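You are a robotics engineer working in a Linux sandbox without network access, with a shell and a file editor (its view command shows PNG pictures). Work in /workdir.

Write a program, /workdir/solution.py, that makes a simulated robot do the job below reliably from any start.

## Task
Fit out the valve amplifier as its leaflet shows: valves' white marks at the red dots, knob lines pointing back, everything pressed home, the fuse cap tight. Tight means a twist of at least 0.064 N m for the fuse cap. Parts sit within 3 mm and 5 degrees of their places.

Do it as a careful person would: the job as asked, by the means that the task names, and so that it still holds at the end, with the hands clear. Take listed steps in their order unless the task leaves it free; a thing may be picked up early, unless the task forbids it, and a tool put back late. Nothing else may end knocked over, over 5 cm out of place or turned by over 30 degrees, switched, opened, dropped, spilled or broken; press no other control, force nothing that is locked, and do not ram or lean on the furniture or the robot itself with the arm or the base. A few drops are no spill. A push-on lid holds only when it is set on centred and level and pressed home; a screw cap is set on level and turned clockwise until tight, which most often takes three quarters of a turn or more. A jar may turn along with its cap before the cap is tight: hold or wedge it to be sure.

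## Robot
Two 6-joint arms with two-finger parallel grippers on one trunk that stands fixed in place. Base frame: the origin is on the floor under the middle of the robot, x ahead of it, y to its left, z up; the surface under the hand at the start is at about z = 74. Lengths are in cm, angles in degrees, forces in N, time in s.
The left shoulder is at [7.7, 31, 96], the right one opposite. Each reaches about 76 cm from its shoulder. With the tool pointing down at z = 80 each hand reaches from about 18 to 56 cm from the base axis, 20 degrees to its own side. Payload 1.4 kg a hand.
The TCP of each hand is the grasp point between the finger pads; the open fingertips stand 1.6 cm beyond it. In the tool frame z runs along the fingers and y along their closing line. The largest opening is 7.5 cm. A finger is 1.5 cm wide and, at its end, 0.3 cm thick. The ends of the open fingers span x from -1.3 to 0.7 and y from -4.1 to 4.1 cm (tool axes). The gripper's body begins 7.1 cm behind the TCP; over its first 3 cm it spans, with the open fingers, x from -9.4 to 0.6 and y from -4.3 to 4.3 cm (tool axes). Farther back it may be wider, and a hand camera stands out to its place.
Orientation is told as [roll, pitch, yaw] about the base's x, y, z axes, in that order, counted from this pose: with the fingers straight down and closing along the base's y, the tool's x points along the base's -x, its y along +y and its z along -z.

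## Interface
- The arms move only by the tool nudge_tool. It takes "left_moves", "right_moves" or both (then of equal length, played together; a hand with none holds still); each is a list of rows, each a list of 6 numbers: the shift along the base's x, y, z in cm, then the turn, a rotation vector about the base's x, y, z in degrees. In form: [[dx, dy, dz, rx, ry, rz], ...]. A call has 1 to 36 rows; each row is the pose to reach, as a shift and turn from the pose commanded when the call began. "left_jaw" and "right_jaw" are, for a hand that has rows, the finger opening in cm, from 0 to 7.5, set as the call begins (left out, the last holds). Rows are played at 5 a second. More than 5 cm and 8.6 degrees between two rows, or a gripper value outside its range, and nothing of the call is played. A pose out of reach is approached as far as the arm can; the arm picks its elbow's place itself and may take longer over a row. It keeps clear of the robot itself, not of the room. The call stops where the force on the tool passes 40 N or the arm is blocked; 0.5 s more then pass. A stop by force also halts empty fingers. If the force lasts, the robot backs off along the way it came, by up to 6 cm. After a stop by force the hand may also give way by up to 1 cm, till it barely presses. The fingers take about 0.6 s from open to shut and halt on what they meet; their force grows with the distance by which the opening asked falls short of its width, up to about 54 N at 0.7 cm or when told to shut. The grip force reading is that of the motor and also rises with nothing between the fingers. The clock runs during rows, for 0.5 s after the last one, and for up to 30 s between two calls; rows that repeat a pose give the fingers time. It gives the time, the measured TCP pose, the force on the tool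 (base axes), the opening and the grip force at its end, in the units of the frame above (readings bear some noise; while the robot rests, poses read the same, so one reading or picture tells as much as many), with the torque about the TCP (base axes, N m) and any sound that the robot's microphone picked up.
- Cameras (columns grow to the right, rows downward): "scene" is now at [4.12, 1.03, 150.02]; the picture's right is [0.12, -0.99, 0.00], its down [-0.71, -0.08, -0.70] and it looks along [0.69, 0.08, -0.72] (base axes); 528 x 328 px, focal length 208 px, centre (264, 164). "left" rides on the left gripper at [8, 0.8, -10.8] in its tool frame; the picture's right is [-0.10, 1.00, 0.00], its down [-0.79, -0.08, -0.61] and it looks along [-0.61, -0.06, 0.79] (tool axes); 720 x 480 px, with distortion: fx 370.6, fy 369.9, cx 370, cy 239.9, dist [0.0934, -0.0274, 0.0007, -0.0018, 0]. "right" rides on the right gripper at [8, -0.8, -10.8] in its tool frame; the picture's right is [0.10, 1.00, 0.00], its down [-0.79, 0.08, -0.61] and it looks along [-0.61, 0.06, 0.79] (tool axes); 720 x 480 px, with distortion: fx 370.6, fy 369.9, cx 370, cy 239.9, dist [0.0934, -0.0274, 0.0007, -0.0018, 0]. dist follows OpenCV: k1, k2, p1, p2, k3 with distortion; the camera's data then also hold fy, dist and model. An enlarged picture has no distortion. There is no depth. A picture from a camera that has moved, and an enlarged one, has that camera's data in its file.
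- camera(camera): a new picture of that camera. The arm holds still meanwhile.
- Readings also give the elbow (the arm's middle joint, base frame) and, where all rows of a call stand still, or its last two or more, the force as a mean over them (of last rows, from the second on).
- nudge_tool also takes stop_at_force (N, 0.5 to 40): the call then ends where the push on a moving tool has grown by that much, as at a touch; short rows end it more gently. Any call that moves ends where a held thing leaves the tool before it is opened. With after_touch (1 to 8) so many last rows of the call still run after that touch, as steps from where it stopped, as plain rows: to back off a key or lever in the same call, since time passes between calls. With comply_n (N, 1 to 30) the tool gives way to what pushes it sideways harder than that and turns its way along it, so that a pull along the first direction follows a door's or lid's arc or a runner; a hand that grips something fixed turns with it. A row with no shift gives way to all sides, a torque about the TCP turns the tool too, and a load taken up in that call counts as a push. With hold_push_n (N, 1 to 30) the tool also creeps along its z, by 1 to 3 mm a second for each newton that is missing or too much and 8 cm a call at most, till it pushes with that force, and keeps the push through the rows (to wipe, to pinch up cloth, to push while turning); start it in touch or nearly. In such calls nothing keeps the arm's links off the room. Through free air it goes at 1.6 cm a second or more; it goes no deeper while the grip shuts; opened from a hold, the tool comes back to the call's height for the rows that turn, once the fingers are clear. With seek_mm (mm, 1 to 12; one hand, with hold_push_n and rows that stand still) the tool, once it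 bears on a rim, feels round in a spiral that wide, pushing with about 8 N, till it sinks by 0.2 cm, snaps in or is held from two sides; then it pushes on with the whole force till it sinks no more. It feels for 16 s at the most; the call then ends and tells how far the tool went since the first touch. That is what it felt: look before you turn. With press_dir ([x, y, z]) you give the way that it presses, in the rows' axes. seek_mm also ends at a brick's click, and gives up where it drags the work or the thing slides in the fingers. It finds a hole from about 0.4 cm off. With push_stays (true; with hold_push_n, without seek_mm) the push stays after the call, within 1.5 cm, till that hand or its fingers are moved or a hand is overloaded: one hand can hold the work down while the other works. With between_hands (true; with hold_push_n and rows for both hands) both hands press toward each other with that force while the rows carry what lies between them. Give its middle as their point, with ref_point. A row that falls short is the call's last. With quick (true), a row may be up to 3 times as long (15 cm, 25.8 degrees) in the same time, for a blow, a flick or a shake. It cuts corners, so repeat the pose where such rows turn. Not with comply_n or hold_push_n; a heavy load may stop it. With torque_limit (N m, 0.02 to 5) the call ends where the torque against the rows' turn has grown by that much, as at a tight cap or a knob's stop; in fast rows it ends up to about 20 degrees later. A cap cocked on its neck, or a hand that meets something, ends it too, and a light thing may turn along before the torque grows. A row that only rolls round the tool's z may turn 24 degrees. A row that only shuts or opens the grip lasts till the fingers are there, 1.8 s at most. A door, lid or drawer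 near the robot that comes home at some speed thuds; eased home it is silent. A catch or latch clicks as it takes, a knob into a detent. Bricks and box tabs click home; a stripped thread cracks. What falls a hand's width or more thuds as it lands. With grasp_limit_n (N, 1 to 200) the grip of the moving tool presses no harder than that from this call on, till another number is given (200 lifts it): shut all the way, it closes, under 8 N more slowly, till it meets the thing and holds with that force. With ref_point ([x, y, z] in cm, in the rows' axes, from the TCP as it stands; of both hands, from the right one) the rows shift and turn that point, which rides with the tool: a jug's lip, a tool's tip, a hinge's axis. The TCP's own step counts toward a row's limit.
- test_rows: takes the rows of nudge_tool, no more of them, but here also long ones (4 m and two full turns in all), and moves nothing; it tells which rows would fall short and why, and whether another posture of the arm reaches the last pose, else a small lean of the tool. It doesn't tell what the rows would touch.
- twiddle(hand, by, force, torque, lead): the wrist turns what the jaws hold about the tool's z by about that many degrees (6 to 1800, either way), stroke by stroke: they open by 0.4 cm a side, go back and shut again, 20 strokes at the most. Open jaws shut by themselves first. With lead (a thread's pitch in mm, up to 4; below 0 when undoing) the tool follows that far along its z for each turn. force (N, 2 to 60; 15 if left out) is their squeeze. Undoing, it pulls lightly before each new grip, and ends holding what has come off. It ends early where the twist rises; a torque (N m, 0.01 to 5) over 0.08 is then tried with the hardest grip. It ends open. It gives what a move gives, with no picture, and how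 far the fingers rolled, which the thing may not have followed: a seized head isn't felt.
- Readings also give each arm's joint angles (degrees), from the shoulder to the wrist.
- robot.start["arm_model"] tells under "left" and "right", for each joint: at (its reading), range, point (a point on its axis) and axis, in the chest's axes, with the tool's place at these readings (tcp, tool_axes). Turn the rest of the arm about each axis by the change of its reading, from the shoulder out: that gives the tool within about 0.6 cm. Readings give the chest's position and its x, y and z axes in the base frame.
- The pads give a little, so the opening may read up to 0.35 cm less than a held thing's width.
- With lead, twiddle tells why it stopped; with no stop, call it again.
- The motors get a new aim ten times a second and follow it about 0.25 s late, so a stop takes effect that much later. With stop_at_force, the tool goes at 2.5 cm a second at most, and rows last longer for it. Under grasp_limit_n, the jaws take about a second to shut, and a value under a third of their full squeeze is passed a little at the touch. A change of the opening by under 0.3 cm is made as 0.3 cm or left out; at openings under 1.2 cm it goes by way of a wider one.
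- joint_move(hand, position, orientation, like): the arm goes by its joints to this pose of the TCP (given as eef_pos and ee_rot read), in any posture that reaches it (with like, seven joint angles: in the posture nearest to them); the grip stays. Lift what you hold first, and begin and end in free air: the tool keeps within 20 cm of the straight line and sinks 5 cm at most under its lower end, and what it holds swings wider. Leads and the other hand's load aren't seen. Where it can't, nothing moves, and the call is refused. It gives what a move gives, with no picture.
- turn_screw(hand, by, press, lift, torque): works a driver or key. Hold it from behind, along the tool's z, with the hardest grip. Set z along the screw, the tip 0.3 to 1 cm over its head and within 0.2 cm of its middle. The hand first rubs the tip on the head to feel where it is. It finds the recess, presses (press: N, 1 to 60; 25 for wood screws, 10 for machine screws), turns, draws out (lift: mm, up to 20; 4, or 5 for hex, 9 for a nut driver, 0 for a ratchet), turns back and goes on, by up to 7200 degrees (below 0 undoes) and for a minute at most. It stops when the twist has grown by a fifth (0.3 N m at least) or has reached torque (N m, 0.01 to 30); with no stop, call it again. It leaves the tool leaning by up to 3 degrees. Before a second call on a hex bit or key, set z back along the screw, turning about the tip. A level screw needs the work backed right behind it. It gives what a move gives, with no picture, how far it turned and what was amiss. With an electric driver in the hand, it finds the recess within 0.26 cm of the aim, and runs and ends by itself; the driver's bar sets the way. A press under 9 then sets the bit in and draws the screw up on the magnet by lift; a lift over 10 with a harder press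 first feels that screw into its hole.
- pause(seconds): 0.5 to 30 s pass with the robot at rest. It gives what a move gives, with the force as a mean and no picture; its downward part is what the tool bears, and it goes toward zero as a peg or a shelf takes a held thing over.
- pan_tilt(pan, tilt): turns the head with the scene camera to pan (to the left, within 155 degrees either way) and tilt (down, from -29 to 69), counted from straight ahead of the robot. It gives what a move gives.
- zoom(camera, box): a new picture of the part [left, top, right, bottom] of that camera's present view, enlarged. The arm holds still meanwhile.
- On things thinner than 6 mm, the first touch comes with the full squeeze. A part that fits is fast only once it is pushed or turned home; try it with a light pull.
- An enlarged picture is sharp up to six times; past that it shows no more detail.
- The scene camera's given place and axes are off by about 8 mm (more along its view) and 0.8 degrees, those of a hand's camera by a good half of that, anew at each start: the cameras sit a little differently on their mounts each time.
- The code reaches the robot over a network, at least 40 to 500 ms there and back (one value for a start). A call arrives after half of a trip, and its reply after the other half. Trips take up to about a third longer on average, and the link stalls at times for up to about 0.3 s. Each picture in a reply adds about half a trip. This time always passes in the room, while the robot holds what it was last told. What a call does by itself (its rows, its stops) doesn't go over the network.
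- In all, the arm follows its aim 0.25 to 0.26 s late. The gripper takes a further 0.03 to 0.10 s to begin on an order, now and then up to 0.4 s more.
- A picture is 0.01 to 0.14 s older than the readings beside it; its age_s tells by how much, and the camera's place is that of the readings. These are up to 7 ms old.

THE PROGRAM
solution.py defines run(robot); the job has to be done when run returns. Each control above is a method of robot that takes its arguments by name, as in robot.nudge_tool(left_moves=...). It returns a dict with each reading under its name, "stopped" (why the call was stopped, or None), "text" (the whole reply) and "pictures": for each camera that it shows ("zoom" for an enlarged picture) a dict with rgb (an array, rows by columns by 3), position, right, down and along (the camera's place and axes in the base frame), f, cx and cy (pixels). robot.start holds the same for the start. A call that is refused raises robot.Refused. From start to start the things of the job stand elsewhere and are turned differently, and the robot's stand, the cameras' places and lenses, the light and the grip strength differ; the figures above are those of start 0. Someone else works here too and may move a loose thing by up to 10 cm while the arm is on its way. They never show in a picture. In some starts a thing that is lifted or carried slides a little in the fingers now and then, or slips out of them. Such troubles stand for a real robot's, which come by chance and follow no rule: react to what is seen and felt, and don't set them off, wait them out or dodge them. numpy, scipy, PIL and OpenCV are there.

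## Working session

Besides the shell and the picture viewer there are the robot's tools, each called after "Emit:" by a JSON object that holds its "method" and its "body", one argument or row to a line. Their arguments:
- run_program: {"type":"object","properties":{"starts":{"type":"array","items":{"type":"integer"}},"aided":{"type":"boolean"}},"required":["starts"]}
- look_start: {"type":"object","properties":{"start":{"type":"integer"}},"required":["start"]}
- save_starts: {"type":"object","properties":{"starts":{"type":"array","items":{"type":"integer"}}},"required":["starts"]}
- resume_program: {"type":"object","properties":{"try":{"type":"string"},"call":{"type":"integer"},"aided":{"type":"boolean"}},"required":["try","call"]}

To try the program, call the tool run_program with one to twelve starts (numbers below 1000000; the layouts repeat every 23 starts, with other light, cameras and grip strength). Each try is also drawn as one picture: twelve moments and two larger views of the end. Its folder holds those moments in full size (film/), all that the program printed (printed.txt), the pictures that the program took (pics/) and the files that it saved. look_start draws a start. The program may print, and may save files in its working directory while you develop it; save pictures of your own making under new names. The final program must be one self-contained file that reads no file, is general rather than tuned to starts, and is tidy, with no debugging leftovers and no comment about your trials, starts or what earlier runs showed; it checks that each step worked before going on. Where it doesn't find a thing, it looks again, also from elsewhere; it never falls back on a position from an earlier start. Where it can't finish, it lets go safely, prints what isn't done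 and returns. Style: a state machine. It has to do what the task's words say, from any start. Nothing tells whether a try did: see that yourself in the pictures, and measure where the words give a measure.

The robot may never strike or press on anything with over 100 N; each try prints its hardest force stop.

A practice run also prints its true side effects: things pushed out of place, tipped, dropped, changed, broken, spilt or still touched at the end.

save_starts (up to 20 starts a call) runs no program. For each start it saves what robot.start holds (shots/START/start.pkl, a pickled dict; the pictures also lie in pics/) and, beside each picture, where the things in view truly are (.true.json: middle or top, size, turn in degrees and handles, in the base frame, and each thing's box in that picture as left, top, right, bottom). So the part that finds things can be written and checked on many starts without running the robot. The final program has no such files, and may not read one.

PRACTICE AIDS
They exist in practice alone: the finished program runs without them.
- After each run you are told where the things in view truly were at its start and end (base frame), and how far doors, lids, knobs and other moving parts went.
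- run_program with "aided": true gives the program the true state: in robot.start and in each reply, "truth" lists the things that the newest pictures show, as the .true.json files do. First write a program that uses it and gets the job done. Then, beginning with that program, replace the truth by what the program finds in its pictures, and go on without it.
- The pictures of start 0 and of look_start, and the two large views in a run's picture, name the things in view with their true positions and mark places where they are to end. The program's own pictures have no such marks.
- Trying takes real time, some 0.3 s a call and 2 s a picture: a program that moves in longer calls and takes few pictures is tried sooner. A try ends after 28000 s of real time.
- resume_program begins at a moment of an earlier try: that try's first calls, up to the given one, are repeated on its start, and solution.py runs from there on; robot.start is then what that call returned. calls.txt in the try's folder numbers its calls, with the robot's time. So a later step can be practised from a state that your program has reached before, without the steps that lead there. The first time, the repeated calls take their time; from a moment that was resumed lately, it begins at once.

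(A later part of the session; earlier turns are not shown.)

```bash
cd /workdir && cat src/job.py
```

```text
# ----------------------------------------------------------------- the job

FLEX = 0.03    # cm that the readings sink for each newton of push, beyond what the hand truly does
HOVER = 0.5    # cm between a held part and the opening that it is aimed at
OUTWARD = (-0.04, -0.15, 0.05, -0.25, -0.08, 0.12)    # cm by which the tries at an opening are aimed away from the arm
THREAD, PITCH = 0.3, 0.15    # cm that the fuse cap sinks on its thread: in all, and in one turn
TIGHT = 0.13   # N m by which a tight cap's twist stands over that of a running one
PUSHES = (25.0, 31.0, 37.0, 37.0)    # N with which a part is pressed home
FOLDED = (0.0, 102.0, 78.0, 90.0, 0.0)    # joint angles of a parked arm, from the shoulder on
PATIENCE = 7   # setbacks with one part after which the job is given up


class Job:
    """The state machine: each state is a method that returns the next one."""

    def __init__(self, robot):
        self.link = Link(robot)
        self.head, self.arms = Head(self.link), [Arm(self.link, side) for side in ("left", "right")]
        self.room = Room()
        self.oriented = set()
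        self.coverage = self.part = self.arm = self.plan = self.origin = self.sweep = None
        self.gate = self.misses = self.setbacks = 0
        self.turned, self.twists = 0.0, []

    def run(self):
        state = self.prepare
        for _ in range(3000):
            try:
                state = state()
            except (Trouble, self.link.robot.Refused) as trouble:
                print(f"{self.part.name if self.part else 'at the outset'}: {trouble}")
                self.setbacks += 1
                state = self.recover if self.setbacks <= PATIENCE + 3 else None
            if state is None:
                break
        left = [part.name for part in self.room.parts if part.holder is not self.room.amplifier]
        print("Not fitted: " + ", ".join(left) if left else "All parts are fitted.")

    # ---- moves and looks that the states share

    def travel(self, arm, goal, jaw=None):
        skin = Gripper(max(arm.opening, jaw or 0)).skin()
        carried = self.part if arm.held is not None else None
        if carried is not None:
            skin = np.r_[skin, apply(arm.held, carried.skin())]
        route = plan_route(arm, goal, skin, self.room.solids(without=carried))
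        if route is None:
            raise Trouble("there is no free way")
        arm.glide(route, rest=1, jaw=jaw)

    def park(self, arm, work):
        """Fold the arm and swing it aside, away from the place of work."""
        heading = bearing(work[:3, 3] - arm.kinematics.foot) + (65 if arm.side == "left" else -65)
        goal = arm.belief.tool(np.r_[arm.kinematics.side * np.clip(heading, -120, 120), FOLDED])
        if np.linalg.norm(difference(goal, arm.tool)[:3]) > 6:
            self.travel(arm, goal)

    def overlook(self, work, zone):
        """The head's view of a zone round a place of work, with the arms out of the way."""
        for arm in self.arms:
            self.park(arm, work)
        self.head.face(work[:3, 3])
        return Outlook(self.head, self.head.close_up(apply(work, zone.corners()), 0.0), self.room)

    def take_up(self, arm):
        """Make this the working arm; on first use it looks at the amplifier to learn where its hand truly is."""
        self.arm, amplifier = arm, self.room.amplifier
        for each in self.arms:
            each.anchor()
        self.park(self.arms[arm is self.arms[0]], amplifier.place)
        seen = 2 * (arm in self.oriented)
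        for distance, lean, turn in ((34, 10, 0), (22, 25, 0), (28, 15, 30), (28, 15, -30)):
            if seen < 2:
                _, goal = plan_view(self.room, [arm], apply(amplifier.place, (-3, 0, PLATE)), distance, turn, lean)
                if goal is not None:
                    self.travel(arm, goal, jaw=7.5)
                    seen += sight(arm, arm.picture(), amplifier, self.room).support > GOOD
        if not seen:
            raise Trouble("the hand camera does not find the amplifier")
        self.oriented.add(arm)

    def go_and_view(self, arms, point, distance, turn, lean):
        """Bring one of the arms' cameras to where it sees a point; tell whether one can."""
        arm, goal = plan_view(self.room, arms, point, distance, turn, lean)
        if arm is not None:
            self.take_up(arm)
            self.travel(arm, goal, jaw=7.5)
        return arm is not None

    def glance(self):
        """A picture of the working hand; the amplifier in it, if any, tells where the hand is."""
        view = self.arm.picture()
        if in_sight(self.arm, self.room.amplifier, self.room) > 0.15:
            sight(self.arm, view, self.room.amplifier, self.room)
        return view

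    def grasp_pose(self, back=0.0):
        plan = self.plan
        return self.part.place @ self.part.hold(plan.pick_heading, plan.lean, back + SHALLOW * (plan.spot is not None))

    def seat_pose(self, height, turn=0.0):
        """The tool's pose that holds the part this high over its seat."""
        return self.room.seat(self.part) @ pose((0, 0, height), rot_z(turn)) @ inverse(self.arm.held)

    def offset(self):
        """Shift and turn of the held part from its seat."""
        return own_step(self.arm.tool @ self.arm.held, self.room.seat(self.part))

    def heading(self):
        """The hand's heading, counted from that of the part's seat."""
        return bearing((inverse(self.room.seat(self.part)) @ self.arm.tool)[:3, 1]) - 90

    def tip(self):
        """The lowest point of the held part, in the tool's frame."""
        return apply(self.arm.held, (0, 0, -self.part.hangs))

    def holding(self):
        """Whether the fingers are on the part, which may have slid to where it is thinner."""
        width = self.part.width
        return min(width - 0.45, 0.6 * width) < self.arm.opening < 2 * self.part.body.radius + 0.25

    def look_at_part(self):
        arm, part, guide, view = self.arm, self.part, self.part.guide, self.glance()
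        within = inverse(guide.place) @ part.place
        if in_sight(arm, guide, self.room) > 0.25 and sight(arm, view, guide, self.room).support < GOOD:
            raise Trouble("it is not where it was")
        part.place = guide.place @ within

    def look_at_held(self, view):
        """Find the part in the hand, and measure in an enlarged picture how it sits there."""
        arm, part = self.arm, self.part
        if not self.holding():
            raise Trouble("it is not in the hand")
        sight_slid(arm, view, part, self.room)
        part.place = arm.tool @ arm.held
        close_up = arm.close_up(apply(part.place, [(0, 0, -part.hangs), (0, 0, min(part.body.top, 3.2))]), 1.5)
        return sight_held(arm, close_up, part, self.room).support > GOOD

    def look_at_seat(self, closely):
        """Measure the amplifier and, when looking closely, the held part too."""
        arm, view = self.arm, self.arm.picture()
        self.part.place = arm.tool @ arm.held
        found = sight(arm, view, self.room.amplifier, self.room).support > GOOD
        return (not closely or self.look_at_held(view)) and found

    def height_under_load(self, force):
        """How high the held part is over its seat while the hand presses on it."""
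        arm, part = self.arm, self.part
        part.place = arm.tool @ arm.held
        fit = sight_bent(arm, arm.picture(), self.room, force)
        if fit.support < GOOD:
            return self.offset()[2] + FLEX * force
        return (inverse(arm.mount @ fit.T @ part.seat) @ arm.held)[2, 3]

    def let_go(self):
        """Open the fingers and take them up and off the part."""
        arm, part = self.arm, self.part
        part.place = arm.tool @ arm.held
        arm.grip(part.width + 0.8)
        arm.held = self.sweep = None
        arm.line(shifted(arm.tool, UP * (part.body.top - part.grip_height + 3.0)), step=0.8)

    # ---- states

    def prepare(self):
        for arm in self.arms:
            if not calibrate_mount(arm, arm.lens):
                calibrate_mount(arm, arm.picture())
        return self.find_amplifier

    def find_amplifier(self):
        amplifier, ahead = self.room.amplifier, self.link.reading["head pan, tilt"][0]
        wide, near = Box((-35, -55, 0), (35, 55, 0)), Box((-20, -25, 0), (20, 25, 0))
        for pan in (0, 25, -25, 60, -60, 0):
            work = pose(rotation=rot_z(ahead + pan)) @ pose((54, 0, TABLE))
            guesses = self.overlook(work, wide).guesses(amplifier, work, wide)
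            finding = self.overlook(guesses[0], near).find(amplifier, guesses[0], near) if guesses else None
            if finding is not None:
                self.room.place_amplifier(finding.place)
                self.head.error, self.head.doubt = inverse(self.head.lens.pose) @ finding.place @ inverse(finding.fit.T), 0.2
                return self.survey
        raise Trouble("the amplifier is not to be seen")

    def survey(self):
        """Look the table over with the head; what has left its place is looked for anew."""
        room, amplifier = self.room, self.room.amplifier
        outlook = self.overlook(amplifier.place, ZONE)
        finding = outlook.measure(amplifier, amplifier.place, outlook.close_up(amplifier, [amplifier.place]), 0.3)
        if finding.fit.support < GOOD:
            return self.find_amplifier
        if np.linalg.norm(difference(finding.place, amplifier.place) * (1, 1, 1, 0, 0, 0.25)) > 0.6:
            room.place_amplifier(finding.place)
        if self.arm is not None and self.arm.held is not None:
            return self.carry
        for thing in room.standing():
            if thing.place is not None and thing.likeness > 0.4 and outlook.likeness_in_place(thing) < 0.5 * thing.likeness:
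                room.forget(thing)
        outlook.look_for(room.missing())
        for thing in room.standing():
            thing.likeness = 0.0 if thing.place is None else outlook.likeness_in_place(thing)
        self.coverage = Coverage(room)
        self.coverage.note(outlook)
        return self.search

    def search(self):
        """Look for what is still missing with a hand camera, each time where least has been seen."""
        if not self.room.missing() or self.coverage.looks > 14:
            return self.choose
        if self.go_and_view(self.arms, self.coverage.next_spot(), 30, 0, 0):
            outlook = Outlook(self.arm, self.glance(), self.room)
            outlook.look_for(self.room.missing())
            self.coverage.note(outlook)
        return self.search

    def choose(self):
        """Take the leaflet's next part in hand, and settle the arm and the hold for it."""
        part = self.part = next(part for part in self.room.parts if part.holder is not self.room.amplifier)
        if part.place is None:
            raise Trouble("it is not to be found")
        if part.badge and not part.turn_seen:
            return self.inspect
        self.plan = Planner(self.room, self.arms, part).best()
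        if self.plan is None:
            raise Trouble("no hold reaches both the part and its seat")
        known = self.plan.arm in self.oriented
        self.take_up(self.plan.arm)
        return self.approach if known else self.choose

    def inspect(self):
        """Look at the part from one side after another until its stripe shows."""
        part = self.part
        ahead = own_step(part.place, self.room.amplifier.place)[5]
        for turn in (-35, 35, -70, 70, 0, -130, 130):
            if self.go_and_view(self.arms, apply(part.place, UP), 22, ahead + turn, 20):
                outlook = Outlook(self.arm, self.glance(), self.room)
                if part.holder is None:
                    outlook.look_for([part])
                else:
                    outlook.fill(part.holder)
                if part.turn_seen:
                    return self.choose
        raise Trouble("its stripe is not to be seen")

    def approach(self):
        arm, part, planned = self.arm, self.part, self.part.place
        self.travel(arm, self.grasp_pose(part.standoff + 3), jaw=part.width + SLACK)
        arm.belief.aim_at(part.guide)
        self.look_at_part()
        return self.choose if part.badge and abs(own_step(part.place, planned)[5]) > 10 else self.reach

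    def reach(self):
        arm = self.arm
        for back, step, within in ((0.6 * self.part.standoff, 0.8, 0.2), (0.0, 0.3, 0.1)):
            arm.line(self.grasp_pose(back), step=step)
            arm.settle(self.grasp_pose(back), self.part.pad, within)
            self.look_at_part()
        arm.settle(self.grasp_pose(), self.part.pad, 0.1)
        return self.grasp

    def grasp(self):
        arm, part = self.arm, self.part
        arm.grip(0, rows=8, grasp_limit_n=part.squeeze)
        if not -0.45 < arm.opening - part.width < 0.25:
            raise Trouble("the fingers did not close on it")
        arm.belief.aim_at(None)
        self.link.sounds.clear()
        self.origin = part.place @ pose(rotation=rot_z(self.plan.pick_heading - self.plan.seat_heading))
        arm.held = inverse(arm.tool) @ self.origin
        arm.held[1, 3] -= apply(arm.held, (0, 0, part.grip_height))[1]
        return self.lift

    def lift(self):
        arm, start = self.arm, self.arm.tool
        if self.plan.spot is not None:
            arm.line(start @ pose((0, 0, -7)), step=0.5)
            return self.set_aside
        arm.line(shifted(start, UP * (self.part.draw + 1.0)), step=0.3)
        arm.line(shifted(start, UP * 5.0))
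        return self.carry

    def set_aside(self):
        """Stand the held part on its plan's spot, or else back where it came from."""
        arm, part = self.arm, self.part
        spot = self.origin if self.plan.spot is None else self.plan.spot
        self.travel(arm, shifted(spot @ inverse(arm.held), UP * (part.draw + 3.0)))
        self.look_at_held(self.glance())
        hover = shifted(spot @ inverse(arm.held), (part.draw + HOVER) * arm.arc(self.tip()))
        arm.line(hover, step=0.6)
        arm.settle(hover, self.tip(), 0.1)
        arm.sink(self.tip(), part.draw + HOVER + 0.2)
        arm.relax()
        self.let_go()
        part.place, part.likeness = pose(np.r_[part.place[:2, 3], spot[2, 3]], rot_z(bearing(part.place[:3, 0]))), 0.0
        return self.survey if self.setbacks < PATIENCE else self.finish

    def carry(self):
        self.gate = self.misses = 0
        self.travel(self.arm, self.seat_pose(self.part.gates[0] + 3.0))
        self.look_at_seat(closely=True)
        return self.align

    def align(self):
        """Hover where the shoulder alone would lower the part into its next opening."""
        arm, part = self.arm, self.part
        gate, arc = part.gates[self.gate], arm.arc(self.tip())
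        aside = OUTWARD[self.misses] * unit((part.place[:3, 3] - arm.kinematics.foot) * (1, 1, 0))
        arm.line(shifted(self.seat_pose(gate), aside + (HOVER + 0.3) * arc), step=0.6)
        for look in range(5):
            arm.settle(shifted(self.seat_pose(gate), aside + HOVER * arc), self.tip(), 0.07, 3, arc)
            if self.look_at_seat(closely=look == 0):
                miss = apply(arm.tool, self.tip()) - apply(self.seat_pose(gate), self.tip()) - aside
                if np.linalg.norm(miss - miss[2] * arc) < part.leeway:
                    break
        return self.insert

    def insert(self):
        arm, part = self.arm, self.part
        gate = part.gates[self.gate]
        for depth in part.probes:
            arm.sink(self.tip(), self.offset()[2] - gate + depth)
            if self.offset()[2] < gate - 0.4:
                break
        if self.height_under_load(2.5 * depth) < gate - 0.2:
            self.gate += 1
            return self.align if self.gate < len(part.gates) else getattr(self, part.fastening)
        self.misses += 1
        if self.misses == len(OUTWARD):
            raise Trouble("the part does not go in")
        arm.sink(self.tip(), -1.0)
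        return self.align

    def press(self):
        """Press ever harder until the part snaps home, or has borne the hardest push on its seat."""
        for force in PUSHES:
            self.arm.bear(force, self.tip())
            self.arm.relax()
            if self.link.snapped():
                return self.release
        if self.look_at_seat(closely=True) and self.offset()[2] < 0.2:
            return self.release
        raise Trouble("it does not go home")

    def lower(self):
        """Take the fuse as far down its bore as the fingers can; it slides the rest of the way."""
        self.arm.line(self.seat_pose(0.55), step=0.25)
        if self.height_under_load(2.0) > 1.1:
            raise Trouble("the fuse sticks in its holder")
        self.arm.relax()
        return self.release

    def set_on(self):
        """Bring the cap down on the start of its thread."""
        self.arm.sink(self.tip(), self.offset()[2] + 0.5)
        if self.height_under_load(3.0) > THREAD + 0.2:
            raise Trouble("the cap does not reach its thread")
        self.turned, self.twists = 0.0, []
        self.sweep = plan_sweep(self.room, self.arm, self.part, self.plan)
        return self.screw

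    def screw(self):
        """One clockwise stroke. On a tight cap the fingers slip, and the twist stays high."""
        arm, seat = self.arm, self.room.seat(self.part)
        start, stroke = inverse(seat) @ arm.tool, self.heading() - self.sweep[0]
        path = [seat @ pose(rotation=rot_z(-turn)) @ start for turn in np.linspace(0, stroke, 2 + int(stroke / 4))[1:]]
        arm.follow(path, push=2.5, point=self.tip(), rest=2)
        self.turned += stroke
        self.twists.append(self.link.reading[arm.side + "_torque"][2])
        arm.relax()
        if len(self.twists) > 4 and min(self.twists[-2:]) > np.median(self.twists[:-2]) + TIGHT:
            return self.release
        if self.turned > 1300:
            raise Trouble("the cap does not get tight")
        return self.regrip

    def regrip(self):
        arm, part, seat = self.arm, self.part, self.room.seat(self.part)
        rise = max(THREAD - PITCH * self.turned / 360, 0.0) + 0.1
        arm.grip(part.width + 1.0)
        low, high = self.heading(), self.sweep[1]
        path = [seat @ pose((0, 0, rise)) @ part.hold(heading, self.plan.lean)
                for heading in np.linspace(low, high, 2 + int(abs(high - low) / 6))]
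        arm.follow(path[1:])
        sight(arm, arm.picture(), self.room.amplifier, self.room)
        arm.settle(path[-1], part.pad, 0.1, 3)
        arm.relax()
        arm.grip(0, rows=5, grasp_limit_n=part.squeeze)
        if not self.holding():
            raise Trouble("the fingers did not close on it")
        arm.held = inverse(arm.tool) @ seat @ pose((0, 0, rise - 0.1))
        return self.screw

    def release(self):
        self.let_go()
        return self.check

    def check(self):
        """See, from another side if need be, that the part has stayed on its seat."""
        arm, part, seat = self.arm, self.part, self.room.seat(self.part)
        part.place = seat
        for turn in (None, 0, 40, -40):
            if turn is None or self.go_and_view([arm], apply(seat, UP), 20, turn, 25):
                fit, off = sight_seated(arm, self.glance(), part, self.room)
                if self.link.snapped() or fit.support > GOOD and abs(off[2]) < 0.25:
                    part.holder, self.setbacks = self.room.amplifier, 0
                    return self.finish if part is self.room.parts[-1] else self.survey
        raise Trouble("it is not on its seat")

    def recover(self):
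        """Get clear after a setback; then try again, with the part still in hand or by looking for it anew."""
        arm, part, again = self.arm, self.part, self.setbacks < PATIENCE
        for each in self.arms:
            each.anchor()
            each.belief.aim_at(None)
        if self.sweep is not None:
            if again:
                return self.regrip
            self.let_go()
        elif arm is not None and arm.held is not None and self.holding():
            if self.link.snapped():
                return self.release
            if np.linalg.norm(self.offset()[:2]) < 2:
                arm.line(shifted(arm.tool, UP * max(part.gates[0] + 3.0 - self.offset()[2], 0.0)), step=0.4)
            return self.survey if self.plan.spot is None and again and self.setbacks % 3 else self.set_aside
        elif part is not None and part.holder is not self.room.amplifier:
            if arm is not None and part.place is not None and np.linalg.norm(arm.tool[:3, 3] - part.place[:3, 3]) < part.standoff + part.body.top:
                arm.grip(max(arm.opening, part.width + SLACK))
                arm.line(arm.tool @ pose((0, 0, -part.standoff)), step=0.8)
            if arm is not None:
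                arm.held = None
            self.room.forget(part)
        if not again:
            return self.finish
        return self.survey if self.room.amplifier.place is not None else self.find_amplifier

    def finish(self):
        """Take the hands clear."""
        if self.room.amplifier.place is not None:
            for arm in self.arms:
                self.park(arm, self.room.amplifier.place)
```

```bash
cd /workdir && cat src/arm.py src/model.py
```

```text
# -------------------------------------------------------------------- arms

class Trouble(Exception):
    """A step did not go as it should."""


class Stopped(Trouble):
    """A move was cut short."""


class Belief:
    """Kalman filter of how far the hand truly is from where the motors put it."""
    OFFSET, SAG, FOOT, TWIST = slice(0, 6), slice(6, 10), slice(10, 13), slice(13, 16)
    PLAY, TARGET = slice(16, 22), slice(22, 26)
    SPREAD = vec(1.3, 1.0, 1.2, 2.0, 2.0, 2.0, 0.6, 0.6, 0.6, 0.6, 1.2, 1.2, 0.2, 0.5, 0.5, 0.5,
                 0.2, 0.25, 0.3, 0.5, 0.5, 0.5, 0.0, 0.0, 0.0, 0.0)
    LEVERS = vec(45.0, 25.0, 8.0, 8.0)

    def __init__(self, kinematics):
        self.kinematics = kinematics
        self.state = np.zeros(len(self.SPREAD))
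        self.covariance = np.diag(self.SPREAD ** 2)
        self.joints, self.target = np.zeros(6), None

    def aim_at(self, thing):
        """From now on the place of this thing is estimated along with the hand's."""
        self.target = thing
        self.covariance[self.TARGET] = self.covariance[:, self.TARGET] = 0.0
        self.covariance[self.TARGET, self.TARGET] = np.diag(vec(0.5, 0.5, 0.05, 8.0) ** 2)

    def place(self, thing, state):
        if thing is not self.target:
            return thing.place
        x, y, z, turn = state[self.TARGET]
        return stepped(thing.place, vec(x, y, z, 0, 0, turn))

    def kept(self, q):
        """How much of the play seen at the last look still holds at these joint angles."""
        return 0.97 * math.exp(-np.linalg.norm(q - self.joints) / 40.0)

    def tool(self, q, state=None):
        if state is None:
            state = self.state.copy()
            state[self.PLAY] *= self.kept(q)
        points, axes, T = self.kinematics.frames(q)
        lever = np.cross(axes, apply(T, (-4.4, 0, -12)) - points)[1:5, 2] / self.LEVERS
        true = q + state[self.OFFSET] + state[self.PLAY] + np.r_[0, state[self.SAG] * lever, 0]
        return shifted(self.kinematics.frames(true)[2], state[self.FOOT]) @ pose(rotation=rot(state[self.TWIST]))

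    def joints_for(self, goal):
        """Motor angles that bring the true hand to the goal, or None."""
        aim = goal
        for _ in range(4):
            q = self.kinematics.solve(aim)
            if q is None:
                return None
            aim = stepped(aim, difference(goal, self.tool(q)))
        return self.kinematics.solve(aim)

    def slopes(self, q, point):
        """Shift of a tool point and turn of the true hand for a degree at each joint."""
        at = pose(point)
        return np.array([difference(self.tool(q + 0.01 * e) @ at, self.tool(q) @ at) / 0.01 for e in np.eye(6)]).T

    def expect(self, q, mount, thing):
        """Pose of a thing in the hand camera's frame, and its slopes against the state."""
        keep = np.ones(len(self.state))
        keep[self.PLAY] = self.kept(q)
        self.state, self.joints = self.state * keep, q
        self.covariance = self.covariance * np.outer(keep, keep) + np.diag((1 - keep ** 2) * self.SPREAD ** 2)

        def seen(state):
            return inverse(self.tool(q, state) @ mount) @ self.place(thing, state)

        T = seen(self.state)
        return T, np.array([own_step(seen(self.state + 0.01 * e), T) / 0.01 for e in np.eye(len(self.state))]).T

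    def learn(self, slopes, spread, step, remaining):
        gain = self.covariance @ slopes.T @ np.linalg.inv(spread)
        self.state = self.state + gain @ step
        self.covariance = self.covariance - gain @ (spread - remaining) @ gain.T
        if self.target is not None:
            self.target.place = self.place(self.target, self.state)
        self.state[self.TARGET] = 0.0


class Viewer:
    """One of the cameras; camera is where it is believed to be."""
    doubt = 0.4    # cm by which its height over the table may be off

    def __init__(self, link, name):
        self.link, self.name = link, name
        self.lens = View(link.robot.start["pictures"][name])

    def hand(self, margin):
        """What rides in front of the lens, as screens in the camera's frame."""
        return []

    def picture(self):
        return View(self.link.robot.camera(camera=self.name)["pictures"][self.name])

    def close_up(self, points, border):
        """An enlarged picture round points of the base frame."""
        points, size = apply(inverse(self.camera), points), self.lens.size
        pixels = self.lens.project(points)
        half = np.ptp(pixels, axis=0) / 2 + border * self.lens.focal / max(points[:, 2].mean(), 1.0)
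        half = size * np.clip((half / size).max(), 1 / 12, 0.48)
        middle = np.clip((pixels.min(axis=0) + pixels.max(axis=0)) / 2, half, size - half)
        box = np.r_[middle - half, middle + half].tolist()
        return View(self.link.robot.zoom(camera=self.name, box=box)["pictures"]["zoom"])


class Head(Viewer):
    def __init__(self, link):
        super().__init__(link, "scene")
        self.error, self.doubt = np.eye(4), 1.0

    @property
    def camera(self):
        return self.lens.pose @ self.error

    def face(self, point):
        way = point - self.camera[:3, 3]
        self.link.call("pan_tilt", pan=bearing(way), tilt=min(math.degrees(math.asin(-unit(way)[2])), 68.0))
        self.lens = self.picture()


class Arm(Viewer):
    """One arm: its commanded pose, its readings and moves that allow for the joints' friction."""
    FRICTION = vec(0.2, 0.8, 0.25, 0.25, 0.3, 0.25)
    FINEST = vec(0.04, 0.08, 0.12, 0.06, 0.06, 0.12)
    STIFFNESS = vec(80.0, 80.0, 80.0, 10.0, 10.0, 10.0)

    def __init__(self, link, side):
        super().__init__(link, side)
        self.side = side
        self.kinematics = Kinematics(link.robot.start["arm_model"][side], vec(0, 0, link.reading["chest position"][2]))
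        self.belief = Belief(self.kinematics)
        self.command = self.read
        self.mount = inverse(self.read) @ self.lens.pose
        self.held = None

    @property
    def read(self):
        turn = Rotation.from_euler("xyz", self.link.reading[self.side + "_ee_rot"], degrees=True)
        return pose(self.link.reading[self.side + "_eef_pos"], turn.as_matrix() @ TOOL_DOWN)

    @property
    def joints(self):
        q = self.kinematics.solve(self.read)
        return q if q is not None else np.delete(vec(*self.link.reading[self.side + "_joint angles"]), 2)

    @property
    def tool(self):
        return self.belief.tool(self.joints)

    @property
    def camera(self):
        return self.tool @ self.mount

    def hand(self, margin):
        return [(Gripper(self.opening), inverse(self.mount), margin)]

    @property
    def opening(self):
        return self.link.reading[self.side + "_opening"]

    @property
    def force(self):
        reading = self.link.reading
        return vec(*(reading.get(self.side + "_mean force") or reading[self.side + "_wrist_force"]))

    def allows(self, q):
        return bool(((q > self.kinematics.limits[:, 0] + 1) & (q < self.kinematics.limits[:, 1] - 1)).all())

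    def play(self, poses, jaw=None, **options):
        """Command these poses, one to a row."""
        for first in range(0, len(poses), 36):
            part = poses[first:first + 36]
            arguments = {self.side + "_moves": [difference(T, self.command).tolist() for T in part]}
            if jaw is not None:
                arguments[self.side + "_jaw"] = float(jaw)
            reply = self.link.call("nudge_tool", **arguments, **options)
            self.command = part[-1]
            if reply["stopped"] or "out of reach" in reply["text"]:
                self.anchor()
            if reply["stopped"]:
                raise Stopped(f"the {self.side} arm {reply['stopped']}")

    def anchor(self):
        """Command the pose that the arm has now. Rows count from the command, which a stop leaves unknown."""
        reading, self.command = self.link.reading, self.read
        try:
            self.link.call("joint_move", hand=self.side, position=reading[self.side + "_eef_pos"],
                           orientation=reading[self.side + "_ee_rot"], like=reading[self.side + "_joint angles"])
        except self.link.robot.Refused:
            pass

    def glide(self, path, pace=1.0, rest=0, **options):
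        """Command the joints through a list of postures, in rows that are short enough."""
        poses, last = [], self.command
        q = self.kinematics.solve(last)
        q = self.joints if q is None else q
        for goal in path:
            for share in np.linspace(0, 1, 2 + int(4 * np.abs(goal - q).max()))[1:]:
                T = self.kinematics.frames(q + share * (goal - q))[2]
                step = difference(T, last)
                if np.linalg.norm(step[:3]) > 3.0 * pace or np.linalg.norm(step[3:]) > 6.0 * pace:
                    poses.append(T)
                    last = T
            q = goal
        poses += [self.kinematics.frames(q)[2]] * (1 + rest)
        self.play(poses, **options)

    @property
    def trail(self):
        """How far each joint's command is ahead of the joint."""
        ordered = self.kinematics.solve(self.command)
        return np.zeros(6) if ordered is None else ordered - self.joints

    def follow(self, path, push=0.0, point=(0, 0, 0), rest=0, **options):
        """Move the true hand through the poses, each joint led by what its friction takes; push presses it down."""
        q, lead, poses = self.joints, np.clip(self.trail, -2 * self.FRICTION, 2 * self.FRICTION), []
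        for goal in path:
            ahead = self.belief.joints_for(goal)
            if ahead is None:
                raise Trouble("a pose is out of reach")
            lead = np.clip(lead + 6 * (ahead - q), -self.FRICTION, self.FRICTION)
            q = ahead
            poses.append(self.kinematics.frames(q + lead + self.wind_up(q, push, point))[2])
        self.play(poses + poses[-1:] * rest, **options)

    def line(self, goal, step=1.0, **options):
        start, way = self.tool, difference(goal, self.tool)
        count = max(1, math.ceil(max(np.linalg.norm(way[:3]) / step, np.linalg.norm(way[3:]) / (3 * step))))
        self.follow([stepped(start, way * k / count) for k in range(1, count + 1)], **options)

    def settle(self, goal, point, within, tries=5, upward=UP):
        """Bring a point of the tool to where the goal has it. A miss along upward counts for little.

        The large joints stick and slip, so the last millimetres are left to the wrist."""
        weights = np.diag(vec(1, 1, 0.2, 0.04, 0.04, 0.04))
        weights[:2, 2] = -upward[:2]
        for _ in range(tries):
            q, trail = self.joints, self.trail
            off = weights @ np.r_[apply(goal, point) - apply(self.tool, point), difference(goal, self.tool)[3:]]
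            if np.linalg.norm(off) < within:
                return
            slopes = weights @ self.belief.slopes(q, point)
            for joints in ([3, 4, 5], [1, 3, 4, 5], [0, 1, 3, 4, 5], range(6)):
                gap = np.zeros(6)
                gap[joints] = np.linalg.lstsq(slopes[:, joints], off, rcond=0.002)[0]
                if np.linalg.norm(off - slopes @ gap) < 0.8 * within:
                    break
            moves, way = np.abs(gap) > self.FINEST, np.sign(gap)
            if not moves.any():
                return
            ahead = way * np.clip(way * trail + 0.3 * self.FRICTION, 0.6 * self.FRICTION, 2.0)
            self.glide([q + np.where(moves, gap + ahead, 0.8 * trail)])

    def arc(self, point):
        """How a point of the tool moves for each cm that the shoulder alone lifts it."""
        slope = self.belief.slopes(self.joints, point)[:3, 1]
        return slope / slope[2]

    def sink(self, point, depth):
        """Lower a point of the tool by the shoulder alone; the other joints stick, so it cannot stray."""
        q, trail = self.joints, self.trail
        last = math.copysign(self.FRICTION[1], depth) - depth / self.belief.slopes(q, point)[2, 1]
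        leads = np.linspace(trail[1], last, 4 + int(4 * abs(depth)))[1:]
        self.play([self.kinematics.frames(q + np.r_[0.8 * trail[0], lead, 0.8 * trail[2:]])[2] for lead in leads])

    def wind_up(self, q, force, point):
        """How far the joints' commands must lead them for a point of the tool to press down with this force."""
        return np.degrees(-force * np.degrees(self.belief.slopes(q, point)[2]) / 100 / self.STIFFNESS) if force else 0.0

    def bear(self, force, point):
        """Press a point of the tool down. The robot ends so firm a push as a stop, which takes the push off again."""
        try:
            self.glide([self.joints + self.wind_up(self.joints, force, point)], pace=1.25, rest=1)
        except Stopped:
            pass

    def relax(self):
        """Take the push off whatever the hand touches."""
        for _ in range(2):
            self.glide([self.joints], pace=0.5, rest=1)

    def grip(self, opening, rows=4, **options):
        self.play([self.command] * rows, jaw=opening, **options)


class Link:
    """The robot with its newest reading."""

    def __init__(self, robot):
        self.robot, self.reading, self.sounds = robot, robot.start, []

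    def call(self, name, **arguments):
        self.reading = getattr(self.robot, name)(**arguments)
        self.sounds += [line for line in self.reading["text"].split("\n") if line.startswith("heard")]
        return self.reading

    def snapped(self):
        """Whether a part has been heard to snap home, and not to pop out again."""
        heard = " ".join(self.sounds)
        return heard.rfind("snap") > heard.rfind("pop")
# ------------------------------------------------- the amplifier and its parts
# The amplifier's frame lies on the table under its middle, x toward its back.

TABLE = 74.0
SOCKET_TOP = 6.9
PLATE = SOCKET_TOP - 1.7
SOCKET_Y = {"driver": 8.8, "output L": 2.7, "output R": -3.1, "rectifier": -8.9}
HOLES = np.array([(-0.6, 0.595), (-0.6, -0.595), (0.55, 0.555), (0.55, -0.555), (-1.39, 0.0)])
FRONT_ROW = -5.84
DIALS = {"small knob": (6.2, 1.448), "large knob": (0.0, 1.9)}
HOLDER_Y = -8.5
SOCKET = Lathe([(1.8, PLATE), (1.8, SOCKET_TOP)])
SHAFT = Lathe([(0.62, PLATE), (0.62, PLATE + 0.25), (0.3, PLATE + 0.25), (0.3, PLATE + 1.49)])
HOLDER = Lathe([(0.937, PLATE), (0.937, PLATE + 1.3), (0.625, PLATE + 1.3), (0.625, PLATE + 2.13)])
TRANSFORMERS = [Box((4.0, 5.5, PLATE), (8.4, 10.9, 10.2)), Box((4.0, -1.1, PLATE), (8.4, 4.3, 10.2)),
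                Box((4.0, -11.1, PLATE), (8.4, -3.4, 11.4))]
CHASSIS = [(box, np.eye(4)) for box in (Box((-8.5, -12, 0), (8.5, 12, PLATE)), Box((-8.7, 12, 0), (8.7, 13.2, PLATE + 0.2)),
                                        Box((-8.7, -13.2, 0), (8.7, -12, PLATE + 0.2)))]
FITTINGS = ([(SOCKET, pose((0, y, 0))) for y in SOCKET_Y.values()]
            + [(SHAFT, pose((FRONT_ROW, y, 0))) for y, _ in DIALS.values()]
            + [(HOLDER, pose((FRONT_ROW, HOLDER_Y, 0)))] + [(box, np.eye(4)) for box in TRANSFORMERS])


def amplifier_marks(eye, screens=()):
    """Holes, dots, dial ticks and edges of the amplifier that can be seen from the eye."""
    marks = Marks([(x, y + dy, SOCKET_TOP) for y in SOCKET_Y.values() for x, dy in HOLES], (1, 0, 0), 0.21)
    for y, radius in DIALS.values():
        angles = np.radians(27.0 * np.arange(-5, 6))
        marks += Marks([(FRONT_ROW + radius * math.cos(a), y + radius * math.sin(a), PLATE) for a in angles],
                       (1, 0, 0), 0.1)
    marks += line_marks((-8.31, -11.5, PLATE - 0.13), (-8.31, 11.5, PLATE - 0.13), 0.7)
    for y in (-11.9, 11.92):
        marks += line_marks((-8, y, PLATE - 0.04), (3.5, y, PLATE - 0.04), 0.7)
    for box in TRANSFORMERS:
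        low, high = box.middle[1] - box.half[1] + 0.5, box.middle[1] + box.half[1] - 0.5
        marks += line_marks((4.03, low, PLATE), (4.03, high, PLATE), 0.9)
    for y in SOCKET_Y.values():
        marks += ring_marks(1.77, SOCKET_TOP - 0.03, 0.8).moved(pose((0, y, 0)))
    at = vec(FRONT_ROW, HOLDER_Y, 0)
    corners = list(zip(HOLDER.r, HOLDER.z))
    holder = flank_marks(*corners[:2], eye - at, 0.2) + flank_marks(*corners[2:], eye - at, 0.2)
    for corner in (corners[0], corners[1], corners[3], (0.34, HOLDER.top - 0.02)):
        holder += ring_marks(*corner, 0.25)
    marks += holder.moved(pose(at))
    solids = [(shape, place, -0.06) for shape, place in FITTINGS] + list(screens)
    return marks[~hidden(marks.points, eye, solids)]


def finger_marks(opening):
    """The outline of the two fingers as their own camera sees it, in the tool frame."""
    outer = [(0.45, 0.27, 1.55), (0.45, 0.74, -1.08), (0.5, 1.24, -2.4), (0.55, 1.77, -3.8)]
    inner = [(0.35, 0.0, 1.6), (-0.75, 0.0, 1.6), (-2.6, 0.06, -0.4), (-4.08, 0.12, -2.4)]
    marks = Marks()
    for side in (-1, 1):
        for corners in (outer, inner):
            corners = [(x, side * (opening / 2 + y), z) for x, y, z in corners]
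            for start, end in zip(corners, corners[1:]):
                marks += line_marks(start, end, 0.2)
        marks += Marks([(0.42, side * (opening / 2 + y), 1.6) for y in (0.1, 0.135, 0.17)], (0, 1, 0))
    return marks
```

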